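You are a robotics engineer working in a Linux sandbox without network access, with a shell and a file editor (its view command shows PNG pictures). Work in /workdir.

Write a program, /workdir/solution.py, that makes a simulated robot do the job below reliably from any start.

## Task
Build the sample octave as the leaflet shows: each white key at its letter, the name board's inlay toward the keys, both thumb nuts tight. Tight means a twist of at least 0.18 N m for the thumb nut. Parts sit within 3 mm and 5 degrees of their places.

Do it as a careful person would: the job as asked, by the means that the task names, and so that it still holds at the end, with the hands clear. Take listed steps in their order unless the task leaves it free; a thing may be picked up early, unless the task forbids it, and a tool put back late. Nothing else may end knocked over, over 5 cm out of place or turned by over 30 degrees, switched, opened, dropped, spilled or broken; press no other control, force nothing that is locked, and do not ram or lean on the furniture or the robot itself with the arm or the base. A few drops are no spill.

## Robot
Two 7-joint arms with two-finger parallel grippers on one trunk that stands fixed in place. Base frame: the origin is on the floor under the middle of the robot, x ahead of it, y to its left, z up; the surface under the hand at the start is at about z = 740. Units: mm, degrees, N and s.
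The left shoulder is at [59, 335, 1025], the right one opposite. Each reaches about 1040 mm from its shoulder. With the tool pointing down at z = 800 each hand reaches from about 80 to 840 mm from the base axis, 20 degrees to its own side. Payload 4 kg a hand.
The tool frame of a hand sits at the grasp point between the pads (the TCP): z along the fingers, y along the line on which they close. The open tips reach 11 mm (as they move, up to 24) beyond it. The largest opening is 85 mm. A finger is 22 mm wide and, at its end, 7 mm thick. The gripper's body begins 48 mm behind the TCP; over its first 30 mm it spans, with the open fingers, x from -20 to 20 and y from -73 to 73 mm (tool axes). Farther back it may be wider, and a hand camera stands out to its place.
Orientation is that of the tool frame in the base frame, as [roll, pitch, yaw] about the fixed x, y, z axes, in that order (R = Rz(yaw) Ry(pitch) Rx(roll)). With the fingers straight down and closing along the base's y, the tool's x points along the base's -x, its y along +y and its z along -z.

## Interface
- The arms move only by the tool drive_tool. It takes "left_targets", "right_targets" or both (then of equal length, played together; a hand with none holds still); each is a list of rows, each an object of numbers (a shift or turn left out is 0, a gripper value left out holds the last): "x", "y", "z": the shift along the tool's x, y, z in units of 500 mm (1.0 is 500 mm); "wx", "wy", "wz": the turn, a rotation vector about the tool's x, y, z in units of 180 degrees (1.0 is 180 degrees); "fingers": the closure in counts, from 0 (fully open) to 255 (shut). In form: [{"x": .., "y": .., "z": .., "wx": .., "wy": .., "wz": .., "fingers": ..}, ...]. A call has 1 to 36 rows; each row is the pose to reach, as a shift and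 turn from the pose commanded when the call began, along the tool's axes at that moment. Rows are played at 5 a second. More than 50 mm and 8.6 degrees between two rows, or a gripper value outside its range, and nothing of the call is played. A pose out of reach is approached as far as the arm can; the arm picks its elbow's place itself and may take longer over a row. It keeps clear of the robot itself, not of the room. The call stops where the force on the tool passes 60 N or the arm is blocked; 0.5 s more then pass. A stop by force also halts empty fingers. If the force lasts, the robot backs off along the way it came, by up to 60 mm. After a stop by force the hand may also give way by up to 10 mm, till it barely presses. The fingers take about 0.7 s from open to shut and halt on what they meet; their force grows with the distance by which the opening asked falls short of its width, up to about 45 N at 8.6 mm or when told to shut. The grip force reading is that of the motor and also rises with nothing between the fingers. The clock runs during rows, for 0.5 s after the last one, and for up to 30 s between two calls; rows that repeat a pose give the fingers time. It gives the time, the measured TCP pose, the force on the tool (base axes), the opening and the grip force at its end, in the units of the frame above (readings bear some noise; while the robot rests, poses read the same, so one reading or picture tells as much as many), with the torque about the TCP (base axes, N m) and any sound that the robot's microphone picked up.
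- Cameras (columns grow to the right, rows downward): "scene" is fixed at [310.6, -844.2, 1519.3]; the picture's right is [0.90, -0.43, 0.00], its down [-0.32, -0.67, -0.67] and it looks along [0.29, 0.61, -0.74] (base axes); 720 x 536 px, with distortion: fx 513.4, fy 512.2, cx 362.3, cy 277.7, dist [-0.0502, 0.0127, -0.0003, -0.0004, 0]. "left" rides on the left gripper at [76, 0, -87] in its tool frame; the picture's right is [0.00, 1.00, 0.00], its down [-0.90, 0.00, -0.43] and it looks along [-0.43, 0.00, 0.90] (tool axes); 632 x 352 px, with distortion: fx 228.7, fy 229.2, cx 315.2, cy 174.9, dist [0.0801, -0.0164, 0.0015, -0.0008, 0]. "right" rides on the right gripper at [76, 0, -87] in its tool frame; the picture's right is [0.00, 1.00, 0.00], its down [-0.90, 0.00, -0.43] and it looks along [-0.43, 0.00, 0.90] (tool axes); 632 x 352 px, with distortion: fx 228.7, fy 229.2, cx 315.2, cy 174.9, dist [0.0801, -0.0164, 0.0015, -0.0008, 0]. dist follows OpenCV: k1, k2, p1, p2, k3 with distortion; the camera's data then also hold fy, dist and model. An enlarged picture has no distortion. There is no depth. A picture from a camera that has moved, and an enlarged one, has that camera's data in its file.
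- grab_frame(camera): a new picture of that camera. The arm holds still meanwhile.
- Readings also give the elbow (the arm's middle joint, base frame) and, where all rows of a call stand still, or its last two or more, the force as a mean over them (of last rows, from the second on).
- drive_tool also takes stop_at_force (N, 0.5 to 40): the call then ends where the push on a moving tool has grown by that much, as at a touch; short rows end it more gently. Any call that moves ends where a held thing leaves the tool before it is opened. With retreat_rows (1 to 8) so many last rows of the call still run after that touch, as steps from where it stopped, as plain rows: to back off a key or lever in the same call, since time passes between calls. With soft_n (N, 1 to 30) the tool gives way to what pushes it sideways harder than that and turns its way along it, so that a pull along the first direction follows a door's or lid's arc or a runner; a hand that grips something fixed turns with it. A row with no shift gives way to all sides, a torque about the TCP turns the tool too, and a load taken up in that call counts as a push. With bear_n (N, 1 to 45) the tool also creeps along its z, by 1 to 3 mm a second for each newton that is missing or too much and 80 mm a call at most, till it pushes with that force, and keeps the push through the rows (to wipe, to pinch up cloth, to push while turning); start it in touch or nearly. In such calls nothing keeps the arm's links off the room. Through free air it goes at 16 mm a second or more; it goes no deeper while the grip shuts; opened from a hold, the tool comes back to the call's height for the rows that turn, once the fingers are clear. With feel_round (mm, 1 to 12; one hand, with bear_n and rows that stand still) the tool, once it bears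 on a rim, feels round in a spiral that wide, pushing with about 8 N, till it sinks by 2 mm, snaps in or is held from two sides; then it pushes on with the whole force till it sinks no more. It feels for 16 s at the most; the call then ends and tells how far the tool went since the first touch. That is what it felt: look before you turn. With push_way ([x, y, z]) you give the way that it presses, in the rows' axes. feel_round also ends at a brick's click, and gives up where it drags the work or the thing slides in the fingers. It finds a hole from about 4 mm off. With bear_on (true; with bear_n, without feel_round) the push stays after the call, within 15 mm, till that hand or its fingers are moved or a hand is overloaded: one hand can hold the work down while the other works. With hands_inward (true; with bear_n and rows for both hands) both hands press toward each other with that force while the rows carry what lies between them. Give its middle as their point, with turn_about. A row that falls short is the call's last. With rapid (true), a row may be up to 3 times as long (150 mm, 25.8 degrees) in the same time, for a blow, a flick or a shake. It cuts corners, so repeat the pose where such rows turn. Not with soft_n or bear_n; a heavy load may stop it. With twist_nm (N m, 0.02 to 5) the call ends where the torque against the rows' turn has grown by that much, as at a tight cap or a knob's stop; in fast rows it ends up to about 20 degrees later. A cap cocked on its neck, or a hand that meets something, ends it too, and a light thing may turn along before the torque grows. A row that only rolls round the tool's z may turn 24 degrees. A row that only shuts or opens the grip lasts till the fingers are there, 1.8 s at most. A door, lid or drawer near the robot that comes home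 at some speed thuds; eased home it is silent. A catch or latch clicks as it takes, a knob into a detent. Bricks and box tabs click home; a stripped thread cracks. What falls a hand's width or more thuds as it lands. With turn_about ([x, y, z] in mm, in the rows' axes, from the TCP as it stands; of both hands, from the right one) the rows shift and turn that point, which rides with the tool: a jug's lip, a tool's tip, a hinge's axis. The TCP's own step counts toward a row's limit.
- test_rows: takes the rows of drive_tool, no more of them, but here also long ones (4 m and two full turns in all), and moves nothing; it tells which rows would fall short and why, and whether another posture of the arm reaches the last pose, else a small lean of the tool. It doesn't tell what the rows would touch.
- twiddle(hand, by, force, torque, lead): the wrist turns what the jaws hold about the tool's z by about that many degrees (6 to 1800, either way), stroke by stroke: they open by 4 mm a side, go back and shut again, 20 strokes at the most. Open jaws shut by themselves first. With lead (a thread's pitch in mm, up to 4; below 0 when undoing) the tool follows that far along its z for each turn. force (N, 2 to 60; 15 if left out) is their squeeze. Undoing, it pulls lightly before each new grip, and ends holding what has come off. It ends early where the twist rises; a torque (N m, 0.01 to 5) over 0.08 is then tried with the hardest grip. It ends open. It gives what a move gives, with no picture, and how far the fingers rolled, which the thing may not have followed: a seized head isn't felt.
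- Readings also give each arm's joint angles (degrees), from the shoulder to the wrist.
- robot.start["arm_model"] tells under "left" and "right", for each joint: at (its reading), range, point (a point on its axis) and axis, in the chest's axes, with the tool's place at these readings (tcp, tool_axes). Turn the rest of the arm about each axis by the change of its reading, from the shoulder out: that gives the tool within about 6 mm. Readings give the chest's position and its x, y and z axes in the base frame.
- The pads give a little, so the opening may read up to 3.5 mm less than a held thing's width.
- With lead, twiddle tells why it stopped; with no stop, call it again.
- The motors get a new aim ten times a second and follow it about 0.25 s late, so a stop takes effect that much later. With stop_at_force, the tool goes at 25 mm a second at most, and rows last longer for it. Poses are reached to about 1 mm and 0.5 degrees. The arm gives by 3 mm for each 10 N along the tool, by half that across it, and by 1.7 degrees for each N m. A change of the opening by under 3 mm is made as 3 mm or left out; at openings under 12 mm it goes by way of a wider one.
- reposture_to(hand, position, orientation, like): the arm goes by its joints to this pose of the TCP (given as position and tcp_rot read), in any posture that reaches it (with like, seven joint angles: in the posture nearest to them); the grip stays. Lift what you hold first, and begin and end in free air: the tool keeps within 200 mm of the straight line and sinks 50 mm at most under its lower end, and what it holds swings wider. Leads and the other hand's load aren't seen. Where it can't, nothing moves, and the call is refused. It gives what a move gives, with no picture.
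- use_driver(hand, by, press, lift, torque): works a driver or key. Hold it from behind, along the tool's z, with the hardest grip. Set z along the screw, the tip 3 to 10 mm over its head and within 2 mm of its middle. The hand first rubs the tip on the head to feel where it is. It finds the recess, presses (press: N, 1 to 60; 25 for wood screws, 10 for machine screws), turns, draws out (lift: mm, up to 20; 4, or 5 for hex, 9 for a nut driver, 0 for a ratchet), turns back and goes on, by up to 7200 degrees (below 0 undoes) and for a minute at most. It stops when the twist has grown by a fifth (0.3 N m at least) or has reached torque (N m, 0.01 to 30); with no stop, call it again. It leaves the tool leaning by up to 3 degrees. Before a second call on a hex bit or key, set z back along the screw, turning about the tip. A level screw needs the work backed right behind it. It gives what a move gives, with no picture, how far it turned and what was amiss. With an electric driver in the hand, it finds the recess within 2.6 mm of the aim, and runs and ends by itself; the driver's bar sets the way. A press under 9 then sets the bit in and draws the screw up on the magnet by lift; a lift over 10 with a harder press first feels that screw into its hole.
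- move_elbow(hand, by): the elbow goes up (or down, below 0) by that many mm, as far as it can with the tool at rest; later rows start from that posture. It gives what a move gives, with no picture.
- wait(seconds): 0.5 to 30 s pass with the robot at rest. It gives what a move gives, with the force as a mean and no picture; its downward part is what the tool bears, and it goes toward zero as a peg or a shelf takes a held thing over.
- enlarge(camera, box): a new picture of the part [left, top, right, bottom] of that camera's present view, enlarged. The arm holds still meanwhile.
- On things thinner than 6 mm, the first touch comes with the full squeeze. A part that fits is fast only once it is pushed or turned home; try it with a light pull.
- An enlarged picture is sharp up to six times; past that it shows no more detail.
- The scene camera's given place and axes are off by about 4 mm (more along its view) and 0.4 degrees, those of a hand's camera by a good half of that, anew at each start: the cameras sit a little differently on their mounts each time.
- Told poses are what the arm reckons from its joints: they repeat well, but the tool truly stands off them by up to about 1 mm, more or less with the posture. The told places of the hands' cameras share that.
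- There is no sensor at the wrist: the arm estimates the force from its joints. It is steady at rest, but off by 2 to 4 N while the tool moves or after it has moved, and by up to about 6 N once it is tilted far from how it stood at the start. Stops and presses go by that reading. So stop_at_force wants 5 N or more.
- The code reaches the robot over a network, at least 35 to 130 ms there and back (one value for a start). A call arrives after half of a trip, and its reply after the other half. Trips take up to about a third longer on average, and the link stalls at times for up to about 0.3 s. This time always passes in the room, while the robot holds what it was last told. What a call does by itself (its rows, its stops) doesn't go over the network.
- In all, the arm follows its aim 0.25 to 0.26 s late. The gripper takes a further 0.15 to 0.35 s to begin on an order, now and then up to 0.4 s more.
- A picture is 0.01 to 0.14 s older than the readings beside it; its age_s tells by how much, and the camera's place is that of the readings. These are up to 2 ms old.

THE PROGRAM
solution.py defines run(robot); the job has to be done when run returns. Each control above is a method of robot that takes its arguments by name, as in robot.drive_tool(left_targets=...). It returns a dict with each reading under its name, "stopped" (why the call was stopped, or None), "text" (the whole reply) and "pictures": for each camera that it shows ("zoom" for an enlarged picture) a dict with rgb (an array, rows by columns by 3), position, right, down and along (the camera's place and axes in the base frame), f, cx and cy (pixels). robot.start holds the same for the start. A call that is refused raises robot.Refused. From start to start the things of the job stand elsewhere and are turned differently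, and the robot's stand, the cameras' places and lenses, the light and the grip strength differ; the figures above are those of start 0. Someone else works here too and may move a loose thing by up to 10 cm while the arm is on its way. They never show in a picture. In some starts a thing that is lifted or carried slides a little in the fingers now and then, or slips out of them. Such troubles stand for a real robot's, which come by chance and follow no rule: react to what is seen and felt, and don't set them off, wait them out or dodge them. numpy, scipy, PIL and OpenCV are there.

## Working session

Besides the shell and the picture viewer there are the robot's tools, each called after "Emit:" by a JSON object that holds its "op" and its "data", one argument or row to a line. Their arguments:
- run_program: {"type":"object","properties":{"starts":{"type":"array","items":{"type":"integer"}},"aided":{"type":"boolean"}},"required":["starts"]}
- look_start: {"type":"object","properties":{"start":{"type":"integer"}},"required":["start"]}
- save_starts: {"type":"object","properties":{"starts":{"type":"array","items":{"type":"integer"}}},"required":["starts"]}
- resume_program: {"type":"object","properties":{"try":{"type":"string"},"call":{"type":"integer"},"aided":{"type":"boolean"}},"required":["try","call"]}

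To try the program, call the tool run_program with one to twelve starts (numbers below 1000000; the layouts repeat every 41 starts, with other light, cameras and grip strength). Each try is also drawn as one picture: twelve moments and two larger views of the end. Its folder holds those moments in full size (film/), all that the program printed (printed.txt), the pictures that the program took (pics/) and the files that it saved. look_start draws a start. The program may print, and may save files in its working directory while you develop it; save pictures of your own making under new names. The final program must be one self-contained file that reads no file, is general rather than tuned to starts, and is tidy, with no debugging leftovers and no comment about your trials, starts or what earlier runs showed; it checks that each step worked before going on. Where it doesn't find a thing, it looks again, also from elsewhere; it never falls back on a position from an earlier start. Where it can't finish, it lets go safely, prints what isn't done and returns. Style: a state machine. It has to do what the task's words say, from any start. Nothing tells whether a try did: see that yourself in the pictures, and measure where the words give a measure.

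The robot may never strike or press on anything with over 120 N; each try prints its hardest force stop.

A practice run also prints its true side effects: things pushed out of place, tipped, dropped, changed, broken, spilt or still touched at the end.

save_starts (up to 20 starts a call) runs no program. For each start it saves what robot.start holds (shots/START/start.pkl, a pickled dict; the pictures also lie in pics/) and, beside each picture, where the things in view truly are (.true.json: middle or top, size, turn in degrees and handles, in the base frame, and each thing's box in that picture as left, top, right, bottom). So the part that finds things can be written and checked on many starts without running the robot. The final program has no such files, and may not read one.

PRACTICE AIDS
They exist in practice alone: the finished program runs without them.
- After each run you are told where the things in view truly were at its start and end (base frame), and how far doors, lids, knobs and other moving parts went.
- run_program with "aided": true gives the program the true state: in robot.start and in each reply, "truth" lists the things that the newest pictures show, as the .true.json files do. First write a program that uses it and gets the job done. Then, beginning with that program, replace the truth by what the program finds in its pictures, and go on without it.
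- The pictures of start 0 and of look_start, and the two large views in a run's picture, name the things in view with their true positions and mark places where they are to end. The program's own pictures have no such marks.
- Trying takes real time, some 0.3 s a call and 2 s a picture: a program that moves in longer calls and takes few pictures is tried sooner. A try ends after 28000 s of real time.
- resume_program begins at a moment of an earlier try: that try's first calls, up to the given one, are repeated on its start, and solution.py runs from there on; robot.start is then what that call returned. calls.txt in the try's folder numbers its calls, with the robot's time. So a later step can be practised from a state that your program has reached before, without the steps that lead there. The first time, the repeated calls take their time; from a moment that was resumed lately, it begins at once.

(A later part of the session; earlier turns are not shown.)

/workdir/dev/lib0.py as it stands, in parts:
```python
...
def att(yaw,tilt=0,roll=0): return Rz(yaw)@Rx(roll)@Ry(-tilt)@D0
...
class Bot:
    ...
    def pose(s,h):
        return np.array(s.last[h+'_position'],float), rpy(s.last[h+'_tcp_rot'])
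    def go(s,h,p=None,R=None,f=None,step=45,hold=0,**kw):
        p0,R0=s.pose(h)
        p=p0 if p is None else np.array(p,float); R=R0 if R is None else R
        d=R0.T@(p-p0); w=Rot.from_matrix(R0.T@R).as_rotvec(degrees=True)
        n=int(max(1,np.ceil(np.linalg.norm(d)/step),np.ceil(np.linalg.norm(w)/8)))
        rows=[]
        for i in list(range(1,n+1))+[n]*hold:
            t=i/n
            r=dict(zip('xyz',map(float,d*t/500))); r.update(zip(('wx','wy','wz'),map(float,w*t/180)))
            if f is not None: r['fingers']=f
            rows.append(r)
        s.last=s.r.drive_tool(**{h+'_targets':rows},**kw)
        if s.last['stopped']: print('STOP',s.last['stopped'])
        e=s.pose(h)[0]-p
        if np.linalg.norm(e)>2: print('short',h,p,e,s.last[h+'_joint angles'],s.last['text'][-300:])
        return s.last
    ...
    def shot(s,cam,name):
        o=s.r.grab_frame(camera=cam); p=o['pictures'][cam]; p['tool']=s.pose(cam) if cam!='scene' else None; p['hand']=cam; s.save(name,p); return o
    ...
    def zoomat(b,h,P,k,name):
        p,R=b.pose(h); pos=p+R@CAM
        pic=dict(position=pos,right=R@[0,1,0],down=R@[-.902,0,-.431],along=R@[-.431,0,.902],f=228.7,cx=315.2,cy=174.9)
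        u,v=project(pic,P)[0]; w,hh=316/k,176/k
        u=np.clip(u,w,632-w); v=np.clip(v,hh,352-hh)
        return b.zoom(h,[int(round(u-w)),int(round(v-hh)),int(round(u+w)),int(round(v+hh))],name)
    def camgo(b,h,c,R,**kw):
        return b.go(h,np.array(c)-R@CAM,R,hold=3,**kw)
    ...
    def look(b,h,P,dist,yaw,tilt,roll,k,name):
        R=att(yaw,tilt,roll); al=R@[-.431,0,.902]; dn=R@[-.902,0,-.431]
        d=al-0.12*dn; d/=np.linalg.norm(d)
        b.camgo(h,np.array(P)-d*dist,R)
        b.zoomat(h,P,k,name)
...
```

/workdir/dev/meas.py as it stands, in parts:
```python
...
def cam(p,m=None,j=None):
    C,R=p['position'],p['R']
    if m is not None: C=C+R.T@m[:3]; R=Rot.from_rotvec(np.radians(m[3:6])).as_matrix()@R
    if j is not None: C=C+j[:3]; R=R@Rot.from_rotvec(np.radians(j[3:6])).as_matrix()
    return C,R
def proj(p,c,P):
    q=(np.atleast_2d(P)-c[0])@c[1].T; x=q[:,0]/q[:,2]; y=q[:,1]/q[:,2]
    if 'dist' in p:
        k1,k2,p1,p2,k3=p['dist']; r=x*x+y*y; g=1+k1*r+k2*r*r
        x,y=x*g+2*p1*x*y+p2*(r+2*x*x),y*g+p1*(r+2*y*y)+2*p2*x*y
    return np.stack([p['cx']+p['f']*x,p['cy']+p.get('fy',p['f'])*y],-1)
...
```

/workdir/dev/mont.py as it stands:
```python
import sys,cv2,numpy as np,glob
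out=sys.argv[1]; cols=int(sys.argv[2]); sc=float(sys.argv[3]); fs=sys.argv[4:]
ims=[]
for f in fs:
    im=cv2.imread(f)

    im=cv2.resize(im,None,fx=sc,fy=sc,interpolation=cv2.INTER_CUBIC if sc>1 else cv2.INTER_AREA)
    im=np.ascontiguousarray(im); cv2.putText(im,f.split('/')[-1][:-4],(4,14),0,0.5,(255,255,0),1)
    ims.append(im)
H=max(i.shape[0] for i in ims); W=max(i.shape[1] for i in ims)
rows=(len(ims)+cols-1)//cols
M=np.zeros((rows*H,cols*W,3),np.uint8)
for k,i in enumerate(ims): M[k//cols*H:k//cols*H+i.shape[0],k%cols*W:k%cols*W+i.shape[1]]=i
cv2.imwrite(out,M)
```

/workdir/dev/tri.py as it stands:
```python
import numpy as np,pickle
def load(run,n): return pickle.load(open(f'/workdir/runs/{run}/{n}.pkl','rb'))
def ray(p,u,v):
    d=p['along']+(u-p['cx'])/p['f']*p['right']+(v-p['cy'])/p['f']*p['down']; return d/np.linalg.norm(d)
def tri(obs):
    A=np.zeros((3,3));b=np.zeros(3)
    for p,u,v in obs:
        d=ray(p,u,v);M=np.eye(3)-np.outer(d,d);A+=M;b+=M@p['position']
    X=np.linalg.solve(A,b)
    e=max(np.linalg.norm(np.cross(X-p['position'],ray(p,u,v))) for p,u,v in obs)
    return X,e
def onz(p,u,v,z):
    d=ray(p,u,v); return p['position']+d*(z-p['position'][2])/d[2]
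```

View /tmp/a.png

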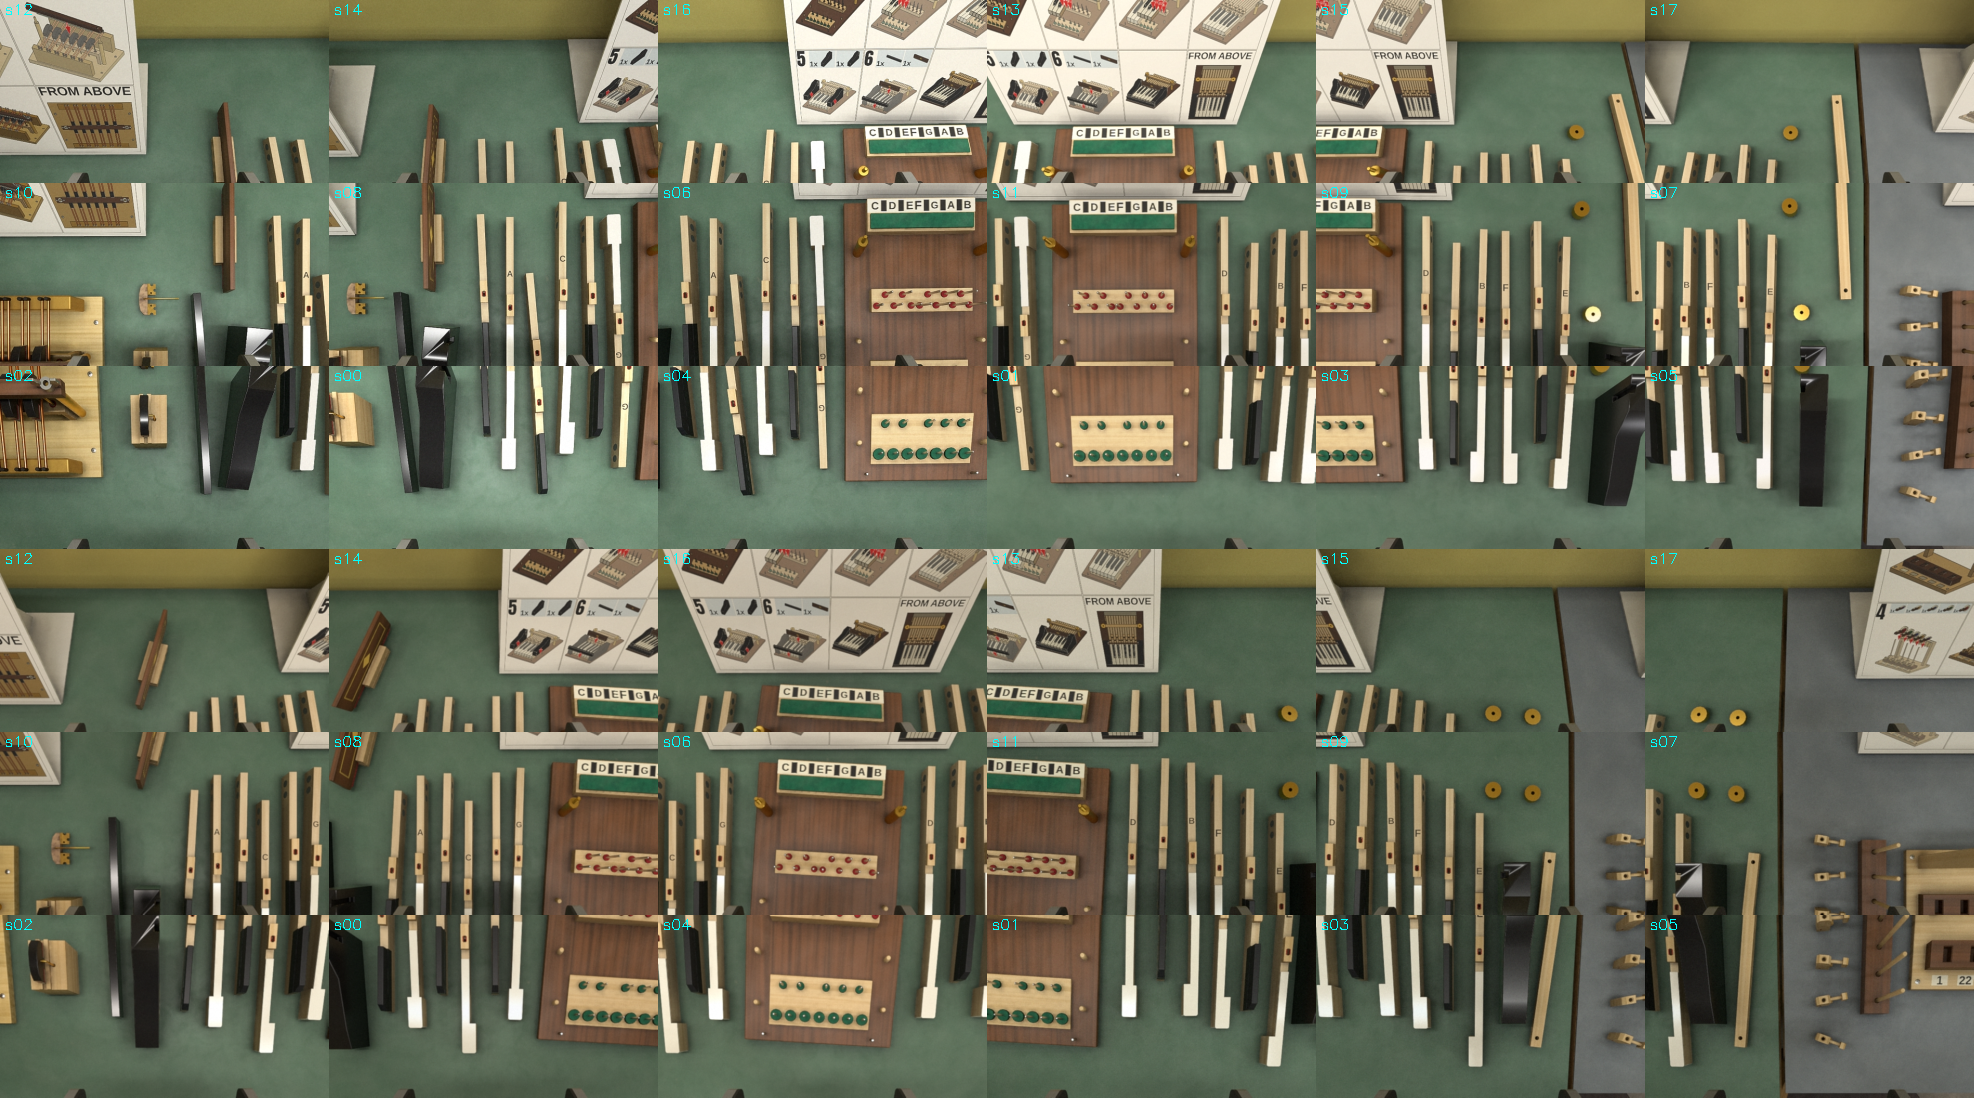

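View /tmp/b.png

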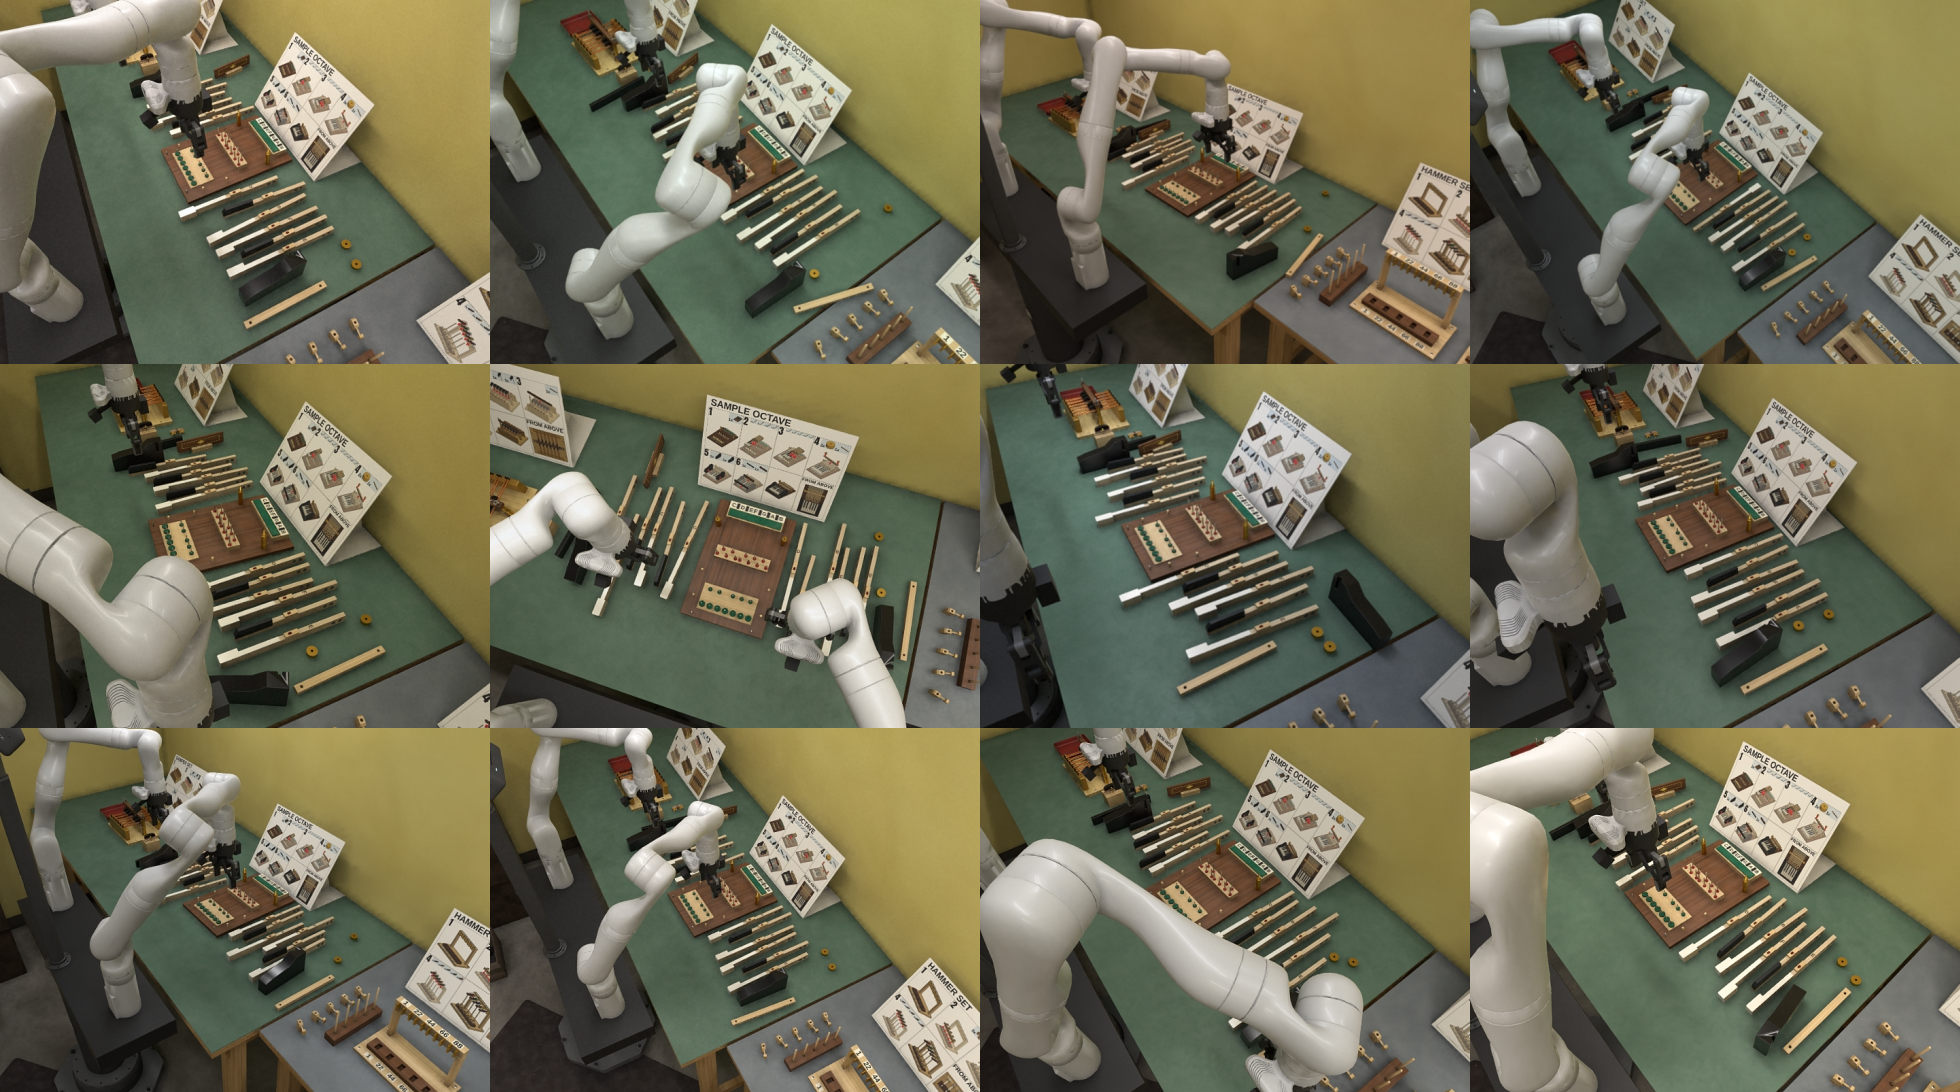

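```bash
cd /workdir
cat >> dev/lib0.py <<'EOF'
    def home(b):
        for h,s in(('right',-1),('left',1)):
            b.last=b.r.reposture_to(hand=h,position=[500,330*s,1030],orientation=[180,-15,0],like=[0,6,0,110,0,48,0])
EOF
cat > dev/e1.py <<'EOF'
def run(robot):
    b=Bot(robot); b.home(); print(b.last['clock'],b.last['left_joint angles'],b.last['right_joint angles'])
    b.camgo('right',[380,-200,1100],att(0,5)); b.shot('right','edge')
    b.go('right',[520,-250,1030],att(0,25,90),f=0)
    b.go('left',[560,130,1000],att(-90,0))
    b.look('right',[560,130,1040],260,0,25,90,1.3,'h85')
    for f,n in((120,45),(180,25),(218,12)):
        b.go('left',f=f,hold=3); b.zoomat('right',[560,130,1040],1.3,f'h{n}')
    b.go('left',[560,130,1000],att(0,0),hold=2); b.zoomat('right',[560,130,1040],1.3,'hside')
    # slip
    R=att(-2,0); p=np.array([661,452,783.])
    b.go('left',p+[0,0,150],R,f=150); b.go('left',p,R,hold=2,step=30); b.go('left',f=255,hold=3)
    b.go('left',p+[0,0,200],R,step=30,hold=1)
    P=np.array([560,90,1050.]); b.go('left',P,att(0,0,-90),hold=2)
    b.look('right',P+[90,-43,0],170,0,25,90,4,'slip0'); b.look('right',P+[0,-43,0],200,0,25,90,1.1,'slip1')
    b.go('left',p+[0,0,200],R); b.go('left',p+[0,0,.5],R,step=30,hold=2); b.go('left',f=150,hold=3); b.go('left',p+[0,0,250],R)
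    b.home()
    # nut
    R=att(0,0); p=np.array([691.3,-542.3,767])
    b.go('right',p+[0,0,150],att(0,15),f=100); b.go('right',p+[0,0,100],att(90,0)); b.go('right',p,att(90,0),hold=2,step=30); o=b.go('right',f=255,hold=3); print('nut',o['right_width'])
    b.shot('right','nutheld'); b.go('right',p+[0,0,250],att(90,0))
    P=np.array([560,-90,1050.]); b.go('right',P,att(0,0,90),hold=2)
    b.go('left',[520,250,1030],att(0,25,-90),f=0); b.look('left',P+[0,27,0],170,0,25,-90,5,'nutunder')
    b.home()
    b.go('right',[711.7,-176.7,900],att(0,0),hold=2); b.shot('right','nutabove')
    o=b.go('right',[711.7,-176.7,845],att(0,0),step=5,stop_at_force=6); print(o['right_position'],o['right_ft_force'])
    b.shot('right','nuton')
    for i in range(3):
        o=b.last=robot.twiddle(hand='right',by=900,force=20,lead=1.0,torque=0.3); print(o['clock'],o['right_position'],o['right_ft_force'],[l for l in o['text'].split('\n') if not l.startswith(('left','right_','chest','clock'))])
        b.shot('right',f'nutt{i}')
    b.go('right',f=150,hold=3); b.go('right',[711.7,-176.7,900],att(0,0))
    b.look('right',[711.7,-176.7,820],200,0,40,30,3,'nutside')
    b.go('right',[709.7,28.4,900],att(20,25),f=120); b.go('right',[709.7,28.4,808],att(20,25),hold=1); b.go('right',f=255,hold=3)
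    for i in range(3):
        o=b.go('right',b.pose('right')[0]-[25,0,0],step=5,stop_at_force=25); print(o['right_position'],o['right_ft_force'])
    b.go('right',f=120,hold=3); b.go('right',b.pose('right')[0]+[0,0,150])
EOF
cat dev/lib0.py dev/e1.py > solution.py
```

```text
(no output)
```

Emit:
{"op": "run_program", "data": {
  "starts": [0],
  "aided": true
}}

```text
start 0: the program crashed; ended at 91 s after 42 calls; force stops 0; side effects: oct nut2 is still touched; picture: runs/010_start0/film.png
truly, at the start (base frame, mm): sample key frame middle [608.0, -74.0, 783.0], turned -89.0 degrees; natural key middle [577.0, 200.0, 755.0], turned -88.0 degrees; sharp key middle [575.0, 135.0, 759.0], turned -92.0 degrees; natural key middle [556.0, -235.0, 755.0], turned -90.0 degrees; sharp key middle [661.0, -272.0, 759.0], turned -89.0 degrees; natural key middle [568.0, -473.0, 755.0], turned -89.0 degrees; natural key middle [648.0, -361.0, 755.0], turned -91.0 degrees; sharp key middle [666.0, 242.0, 759.0], turned -90.0 degrees; natural key middle [637.0, 88.0, 755.0], turned -88.0 degrees; sharp key middle [699.0, -404.0, 759.0], turned -89.0 degrees; natural key middle [644.0, 287.0, 755.0], turned -91.0 degrees; sharp key middle [666.0, 332.0, 759.0], turned -90.0 degrees; natural key middle [655.0, -321.0, 755.0], turned -90.0 degrees; bass key block middle [529.0, 388.0, 784.0], turned -80.0 degrees; treble key block middle [554.0, -525.0, 784.0], turned 90.0 degrees; key slip middle [661.0, 454.0, 757.0], turned -2.0 degrees
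truly, at the end (base frame, mm): sample key frame middle [608.0, -74.0, 783.0], turned -89.0 degrees; natural key middle [577.0, 200.0, 755.0], turned -88.0 degrees; sharp key middle [575.0, 135.0, 759.0], turned -92.0 degrees; natural key middle [556.0, -235.0, 755.0], turned -90.0 degrees; sharp key middle [661.0, -272.0, 759.0], turned -89.0 degrees; natural key middle [568.0, -473.0, 755.0], turned -89.0 degrees; natural key middle [648.0, -361.0, 755.0], turned -91.0 degrees; sharp key middle [666.0, 242.0, 759.0], turned -90.0 degrees; natural key middle [637.0, 88.0, 755.0], turned -88.0 degrees; sharp key middle [699.0, -404.0, 759.0], turned -89.0 degrees; natural key middle [644.0, 287.0, 755.0], turned -91.0 degrees; sharp key middle [666.0, 332.0, 759.0], turned -90.0 degrees; natural key middle [655.0, -321.0, 755.0], turned -90.0 degrees; bass key block middle [529.0, 388.0, 784.0], turned -80.0 degrees; treble key block middle [554.0, -525.0, 784.0], turned 90.0 degrees; key slip middle [661.0, 453.0, 757.0], turned -2.0 degrees
16.0 [3.5, 8.7, 4.3, 102.2, -1.1, 53.9, 1.4] [3.6, 9.0, 4.4, 101.8, -0.9, 54.4, 1.3]
short right [ 499.34376166  -17.4605686  1040.        ] [ 2.25623834 -0.0394314   0.3       ] [7.1, 39.0, 1.8, 132.6, -120.8, 86.5, 82.1] _width: 85.2
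right_grasp_force: 0.0
right_joint angles: [7.1, 39.0, 1.8, 132.6, -120.8, 86.5, 82.1]
right_elbow: [323.9, -301.9, 1351.9]
right joints allow a turn about the tool's z of: [350.0, -100.0]
chest position: [0.2, 0.1, 1025.0]
chest axes: [[1.0, 0.0, 0.0], [0.0, 1.0, 0.0], [0.0, 0.0, 1.0]]
nut 26.4
short right [ 560.  -90. 1050.] [ 128.2 -442.3  -32.3] [-18.6, 65.2, -10.0, 1.6, 8.7, 115.0, 106.2] ut of reach, approached as far as the arm can: row 1 (row 1: joint 4 at its end (1 is at the shoulder); short by 21.0 mm and 5.0 degrees)
right joints allow a turn about the tool's z of: [280.0, -70.0]
chest position: [0.2, 0.1, 1025.0]
chest axes: [[1.0, 0.0, 0.0], [0.0, 1.0, 0.0], [0.0, 0.0, 1.0]]
Traceback (most recent call last):
  File "solution.py", line 97, in run
    b.home()
    ~~~~~~^^
  File "solution.py", line 73, in home
    b.last=b.r.reposture_to(hand=h,position=[500,330*s,1030],orientation=[180,-15,0],like=[0,6,0,110,0,48,0])
           ~~~~~~~~~~~~~~~~^^^^^^^^^^^^^^^^^^^^^^^^^^^^^^^^^^^^^^^^^^^^^^^^^^^^^^^^^^^^^^^^^^^^^^^^^^^^^^^^^^
Refused: it found no way there; nothing moved
```

```bash
cd /workdir/runs/010_start0; python3 ../../dev/mont.py /tmp/a.png 3 1 h85.png h45.png h12.png hside.png slip0.png slip1.png edge.png nutheld.png h25.png; cat calls.txt | head -4
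```

```text
1 7.7 s reposture_to
2 16.0 s reposture_to
3 18.4 s drive_tool
4 18.4 s grab_frame
```

View /tmp/a.png

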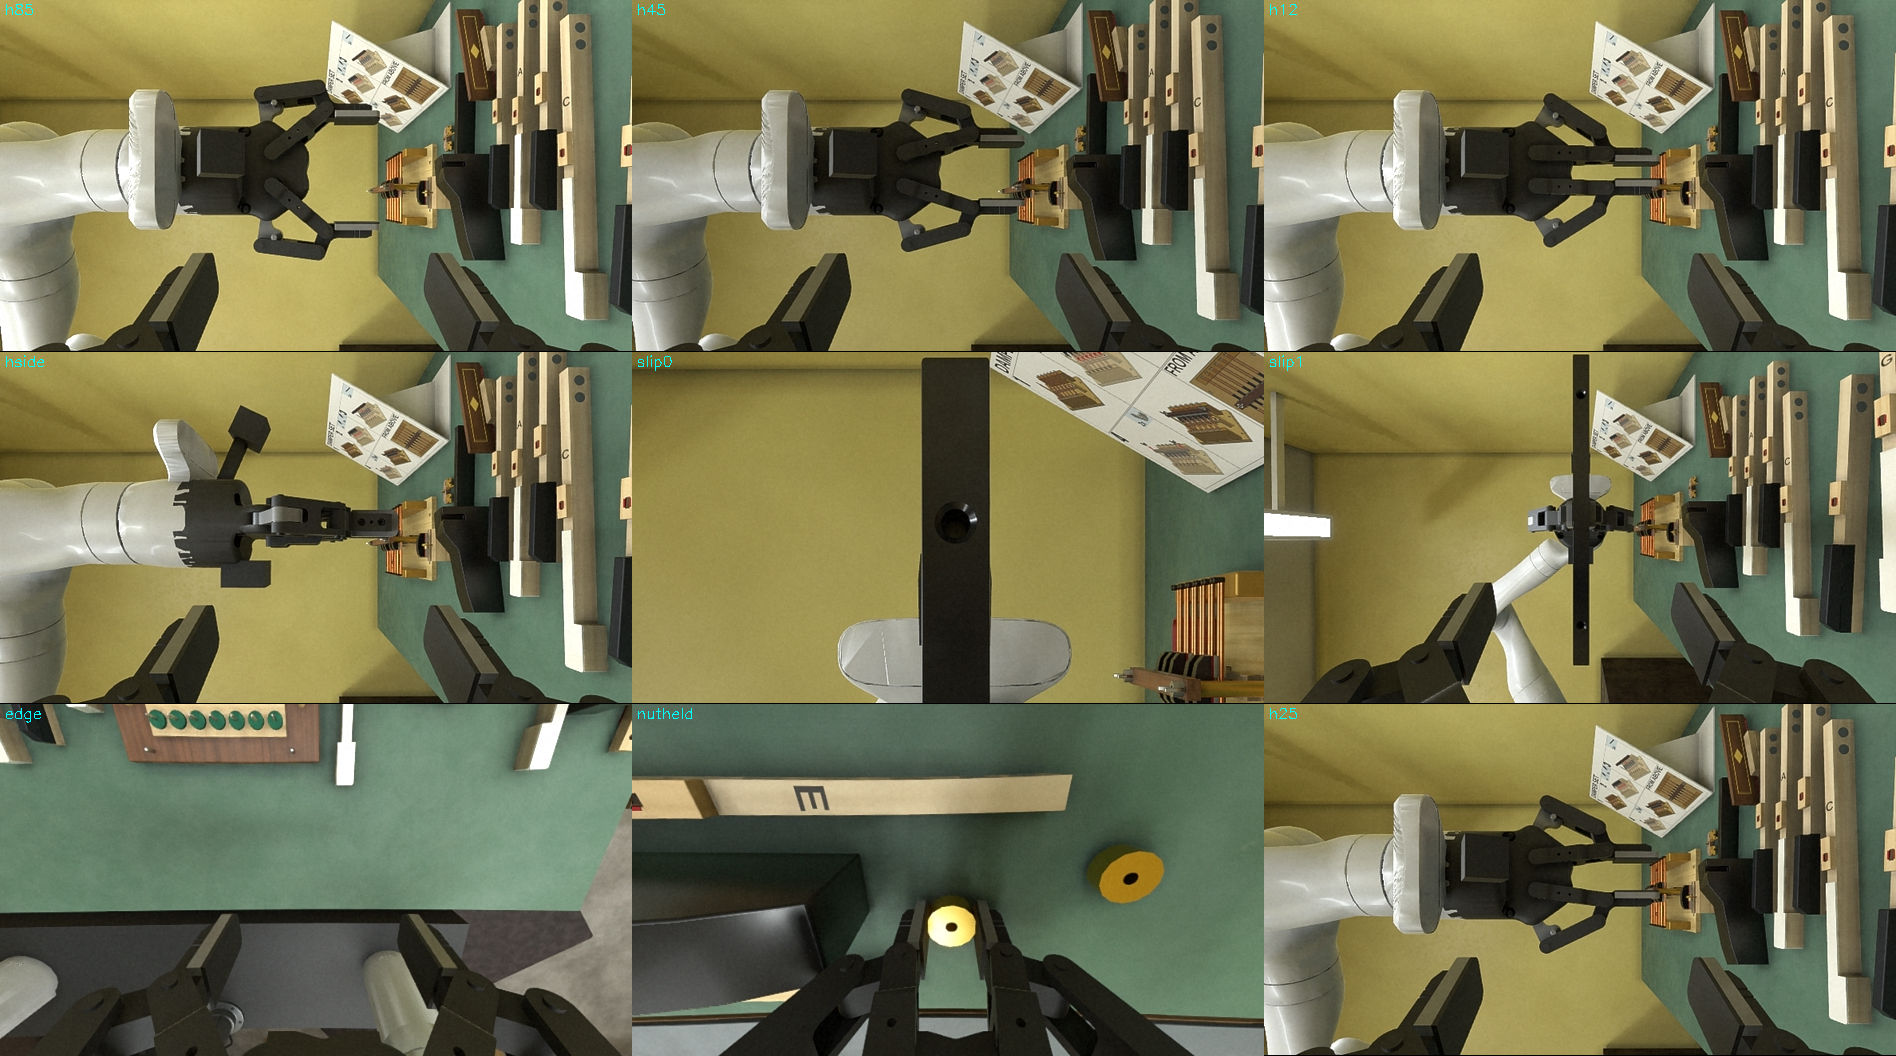

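```bash
cd /workdir; cat > /tmp/t.py <<'EOF'
import sys; sys.path.insert(0,'/workdir/dev')
from tri import *
import cv2
np.set_printoptions(precision=1,suppress=True)
def ony(p,u,v,y):
    d=ray(p,u,v); return p['position']+d*(y-p['position'][1])/d[1]
for n in('h85','h45','h25','h12'):
    p=load('010_start0',n); g=p['rgb'].astype(int); 
    ims=cv2.resize(p['rgb'][70:270,170:400,::-1],None,fx=2,fy=2)
    dark=(g.max(2)<75)&(abs(g[...,0]-g[...,2])<22)
    out=[]
    for u in range(245,395,8):
        vs=np.nonzero(dark[75:270,u])[0]+75
        if len(vs)<2: continue
        a=ony(p,u,vs.min(),120);b=ony(p,u,vs.max(),120)
        out.append('%.0f:%.0f'%(1000-a[2],(a[0]-b[0])/2))
    print(n,' '.join(out))
p=load('010_start0','hside')
for k,(u,v) in dict(camA=(242,54),camB=(270,68),camC=(257,101),camD=(229,86),boxA=(221,210),boxB=(270,212),boxC=(270,236),baseT=(245,128),baseB=(245,214),tip=(397,170),white=(168,68),fingT=(330,148),fingB=(330,190)).items(): print(k,ony(p,u,v,118)-[560,0,1000])
p=load('010_start0','edge')
for u,v in((316,208),(100,209),(580,206),(630,55)):
    x,y=cv2.undistortPoints(np.array([[[u,v]]],float),np.array([[p['f'],0,p['cx']],[0,p['fy'],p['cy']],[0,0,1]]),p['dist'])[0,0]
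    print(onz(p,p['cx']+x*p['f'],p['cy']+y*p['f'],740))
EOF
python3 /tmp/t.py
cat > dev/e1.py <<'EOF'
def run(robot):
    b=Bot(robot); b.home()
    p=np.array([691.3,-542.3,767])
    b.go('right',p+[0,0,100],att(90,0),f=100); b.go('right',p,att(90,0),hold=2,step=30); o=b.go('right',f=255,hold=3); print('nut',o['right_width'])
    b.go('right',p+[0,0,110],att(90,0)); b.go('right',[560,-300,950],att(0,0))
    P=np.array([560,-90,1050.]); b.go('right',P,att(0,0,90),hold=2)
    b.go('left',[520,250,1030],att(0,25,-90),f=0); b.look('left',P+[0,27,0],170,0,25,-90,5,'nutunder')
    b.go('left',[500,330,1030],att(0,15)); b.go('right',[560,-300,950],att(0,0))
    b.go('right',[711.7,-176.7,880],att(0,0),hold=2); b.shot('right','nutabove')
    o=b.go('right',[711.7,-176.7,845],att(0,0),step=5,stop_at_force=6); print(o['right_position'],o['right_ft_force'])
    b.shot('right','nuton')
    for i in range(4):
        o=b.last=robot.twiddle(hand='right',by=1500,force=20,lead=1.0,torque=0.3); print(o['clock'],o['right_position'],o['right_ft_force'],[l for l in o['text'].split('\n') if not l.startswith(('left','right_','chest','clock','right joints'))])
        b.shot('right',f'nutt{i}')
    b.go('right',f=150,hold=3); b.go('right',[711.7,-176.7,890],att(0,0))
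    b.look('right',[711.7,-176.7,820],200,0,40,30,3,'nutside')
    b.go('right',[709.7,28.4,880],att(20,25),f=120); b.go('right',[709.7,28.4,808],att(20,25),hold=1); b.go('right',f=255,hold=3)
    for i in range(3):
        o=b.go('right',b.pose('right')[0]-[25,0,0],step=5,stop_at_force=25); print(o['right_position'],o['right_ft_force'])
    b.go('right',f=120,hold=3); b.go('right',b.pose('right')[0]+[0,0,100])
EOF
sed -i "s/,s.last\['text'\]\[-300:\])/)/" dev/lib0.py; cat dev/lib0.py dev/e1.py > solution.py
```

```text
h85 -98:35 -91:35 -85:66 -78:67 -72:68 -65:69 -59:70 -52:70 -46:71 -39:72 -33:66 -26:55 -19:53 -13:64 -6:54 0:54 7:43
h45 -98:35 -91:35 -85:38 -78:42 -72:65 -65:64 -59:62 -52:60 -46:58 -39:56 -33:55 -26:53 -19:56 -13:54 -6:34 0:34 7:34 13:36 20:40
h25 -98:35 -91:35 -85:38 -78:40 -72:61 -65:63 -59:60 -52:56 -45:53 -39:51 -32:47 -26:44 -19:53 -13:49 -6:24 0:25 7:25 13:31 20:34
h12 -98:35 -91:35 -85:38 -78:39 -72:39 -65:61 -59:59 -52:55 -45:51 -39:47 -32:42 -26:38 -19:29 -13:47 -6:18 0:18 7:18 13:29 20:25
camA [ 96.  118.   99.6]
camB [ 84.7 118.   76.9]
camC [ 58.  118.   87.5]
camD [ 70.2 118.  110.1]
boxA [-30.2 118.  116.8]
boxB [-31.8 118.   77.1]
boxC [-51.3 118.   77.2]
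baseT [ 36.2 118.   97.3]
baseB [-33.4 118.   97.4]
tip [  2.1 118.  -25.8]
white [ 84.7 118.  159.4]
fingT [ 20.  118.   28.5]
fingB [-14.1 118.   28.5]
[ 184.9 -197.7  740. ]
[188.4 167.  740. ]
[ 191.7 -629.1  740. ]
[ 411.8 -608.2  740. ]
```

Emit:
{"op": "run_program", "data": {
  "starts": [0],
  "aided": true
}}

```text
start 0: the program ran to its end; ended at 253 s after 37 calls; force stops 0; side effects: none; picture: runs/011_start0/film.png
truly, at the start (base frame, mm): sample key frame middle [608.0, -74.0, 783.0], turned -89.0 degrees; natural key middle [577.0, 200.0, 755.0], turned -88.0 degrees; sharp key middle [575.0, 135.0, 759.0], turned -92.0 degrees; natural key middle [556.0, -235.0, 755.0], turned -90.0 degrees; sharp key middle [661.0, -272.0, 759.0], turned -89.0 degrees; natural key middle [568.0, -473.0, 755.0], turned -89.0 degrees; natural key middle [648.0, -361.0, 755.0], turned -91.0 degrees; sharp key middle [666.0, 242.0, 759.0], turned -90.0 degrees; natural key middle [637.0, 88.0, 755.0], turned -88.0 degrees; sharp key middle [699.0, -404.0, 759.0], turned -89.0 degrees; natural key middle [644.0, 287.0, 755.0], turned -91.0 degrees; sharp key middle [666.0, 332.0, 759.0], turned -90.0 degrees; natural key middle [655.0, -321.0, 755.0], turned -90.0 degrees; bass key block middle [529.0, 388.0, 784.0], turned -80.0 degrees; treble key block middle [554.0, -525.0, 784.0], turned 90.0 degrees; key slip middle [661.0, 454.0, 757.0], turned -2.0 degrees
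truly, at the end (base frame, mm): sample key frame middle [555.0, -87.0, 783.0], turned -80.0 degrees; natural key middle [577.0, 200.0, 755.0], turned -88.0 degrees; sharp key middle [575.0, 135.0, 759.0], turned -92.0 degrees; natural key middle [556.0, -244.0, 755.0], turned -86.0 degrees; sharp key middle [661.0, -272.0, 759.0], turned -89.0 degrees; natural key middle [568.0, -473.0, 755.0], turned -89.0 degrees; natural key middle [648.0, -361.0, 755.0], turned -91.0 degrees; sharp key middle [666.0, 242.0, 759.0], turned -90.0 degrees; natural key middle [637.0, 88.0, 755.0], turned -88.0 degrees; sharp key middle [699.0, -404.0, 759.0], turned -89.0 degrees; natural key middle [644.0, 287.0, 755.0], turned -91.0 degrees; sharp key middle [666.0, 332.0, 759.0], turned -90.0 degrees; natural key middle [655.0, -321.0, 755.0], turned -90.0 degrees; bass key block middle [529.0, 388.0, 784.0], turned -80.0 degrees; treble key block middle [554.0, -525.0, 784.0], turned 90.0 degrees; key slip middle [661.0, 454.0, 757.0], turned -2.0 degrees
nut 26.8
STOP stopped in row 8 (right hand): the force on the tool changed by as much as was asked; the commanded pose now lies on the row's line, as far along as the tool got
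short right [ 711.7 -176.7  845. ] [0.3 0.2 7.6] [14.6, 59.6, 4.5, 44.2, -4.0, 76.1, -11.2]
[712.0, -176.5, 852.6] [0.9, -0.1, -0.1]
110.3 [711.9, -176.5, 851.1] [-0.8, 0.9, -1.4] ['fingers rolled: 880.0', 'strokes: 6']
170.1 [711.9, -176.4, 850.1] [0.0, 0.2, -1.9] ['fingers rolled: 720.0', 'strokes: 5']
220.1 [711.1, -176.6, 848.6] [-1.7, 1.3, -1.9] ['fingers rolled: 373.0', 'strokes: 5', 'stopped: the twist at the wrist rose to the torque asked for']
232.5 [710.8, -176.4, 848.7] [0.0, 0.6, -0.6] ['fingers rolled: 0.0', 'strokes: 2', 'stopped: the twist at the wrist rose to the torque asked for']
short right [684.5  29.2 807.9] [2.4 2.  0.2] [37.9, 53.9, 11.8, 72.7, -8.6, 29.3, -6.1]
[686.9, 31.2, 808.1] [5.1, 1.7, -1.3]
[660.9, 31.8, 808.2] [4.2, 2.0, -2.1]
[636.9, 31.5, 808.2] [5.3, 2.1, -0.3]
short right [636.7  31.5 908.1] [-2.7 -1.5  0.4] [42.8, 41.2, 14.5, 78.7, -6.5, 36.6, -9.2]
```

```bash
cd /workdir/runs/011_start0; python3 ../../dev/mont.py /tmp/a.png 3 1 nutunder.png nutabove.png nuton.png nutt0.png nutt2.png nutside.png; ls -l --time-style=full-iso *.png | awk '{print $7,$9}' | sort
```

```text
00:00:00.000000000 film.png
09:40:45.322276229 nutunder.png
09:41:02.666275451 nutabove.png
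09:41:08.042275209 nuton.png
09:42:50.362270614 nutt0.png
09:44:33.670265975 nutt1.png
09:46:00.666262068 nutt2.png
09:46:22.874261070 nutt3.png
09:46:29.642260766 nutside.png
```

View /tmp/a.png

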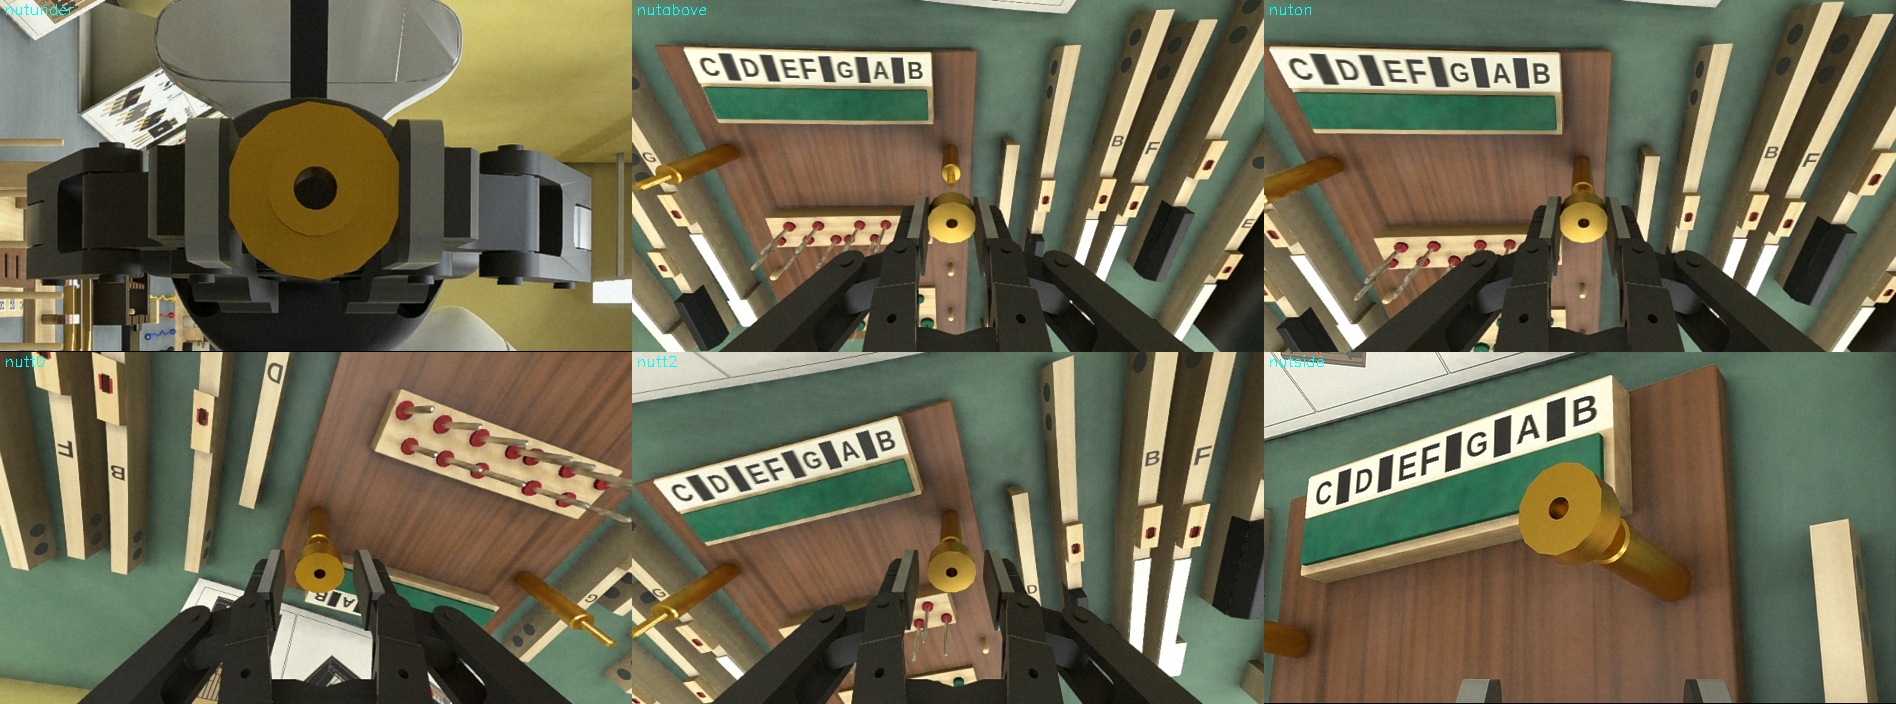

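```bash
cd /workdir; cat > /tmp/t.py <<'EOF'
import sys; sys.path.insert(0,'/workdir/dev')
from meas import *
def ortho(p,m,x0,x1,y0,y1,z,res):
    c=cam(p,m); X,Y=np.meshgrid(np.arange(x0,x1,res),np.arange(y1,y0,-res))
    u=proj(p,c,np.stack([X.ravel(),Y.ravel(),np.full(X.size,z)],1)).astype(np.float32)
    im=cv2.remap(p['rgb'][:,:,::-1],u[:,0].reshape(X.shape),u[:,1].reshape(X.shape),cv2.INTER_CUBIC)
    for x in range(int(np.ceil(x0/10))*10,int(x1),10):
        i=int((x-x0)/res); cv2.line(im,(i,0),(i,8),(0,255,255)); cv2.putText(im,str(x),(i-10,20),0,.3,(0,255,255))
    for y in range(int(np.ceil(y0/5))*5,int(y1),5):
        i=int((y1-y)/res); cv2.line(im,(0,i),(8,i),(0,255,255)); cv2.putText(im,str(y),(10,i+3),0,.3,(0,255,255))
    return im
m=np.array([-2.47,.14,.26,.09,-.10,.03])
a=ortho(load('007_start0','ka0'),m,475,665,-380,-300,766,.2)
b=ortho(load('007_start0','kb0'),m,600,790,-380,-300,770.5,.2)
c=ortho(load('008_start0','nat_up'),None,535,630,183,223,970.5,.1)
d=ortho(load('008_start0','sh_up'),None,505,600,118,158,970.5,.1)
cv2.imwrite('/tmp/a.png',np.vstack([np.hstack([a,b]),np.hstack([c,d])]))
EOF
python3 /tmp/t.py
```

```text
(no output)
```

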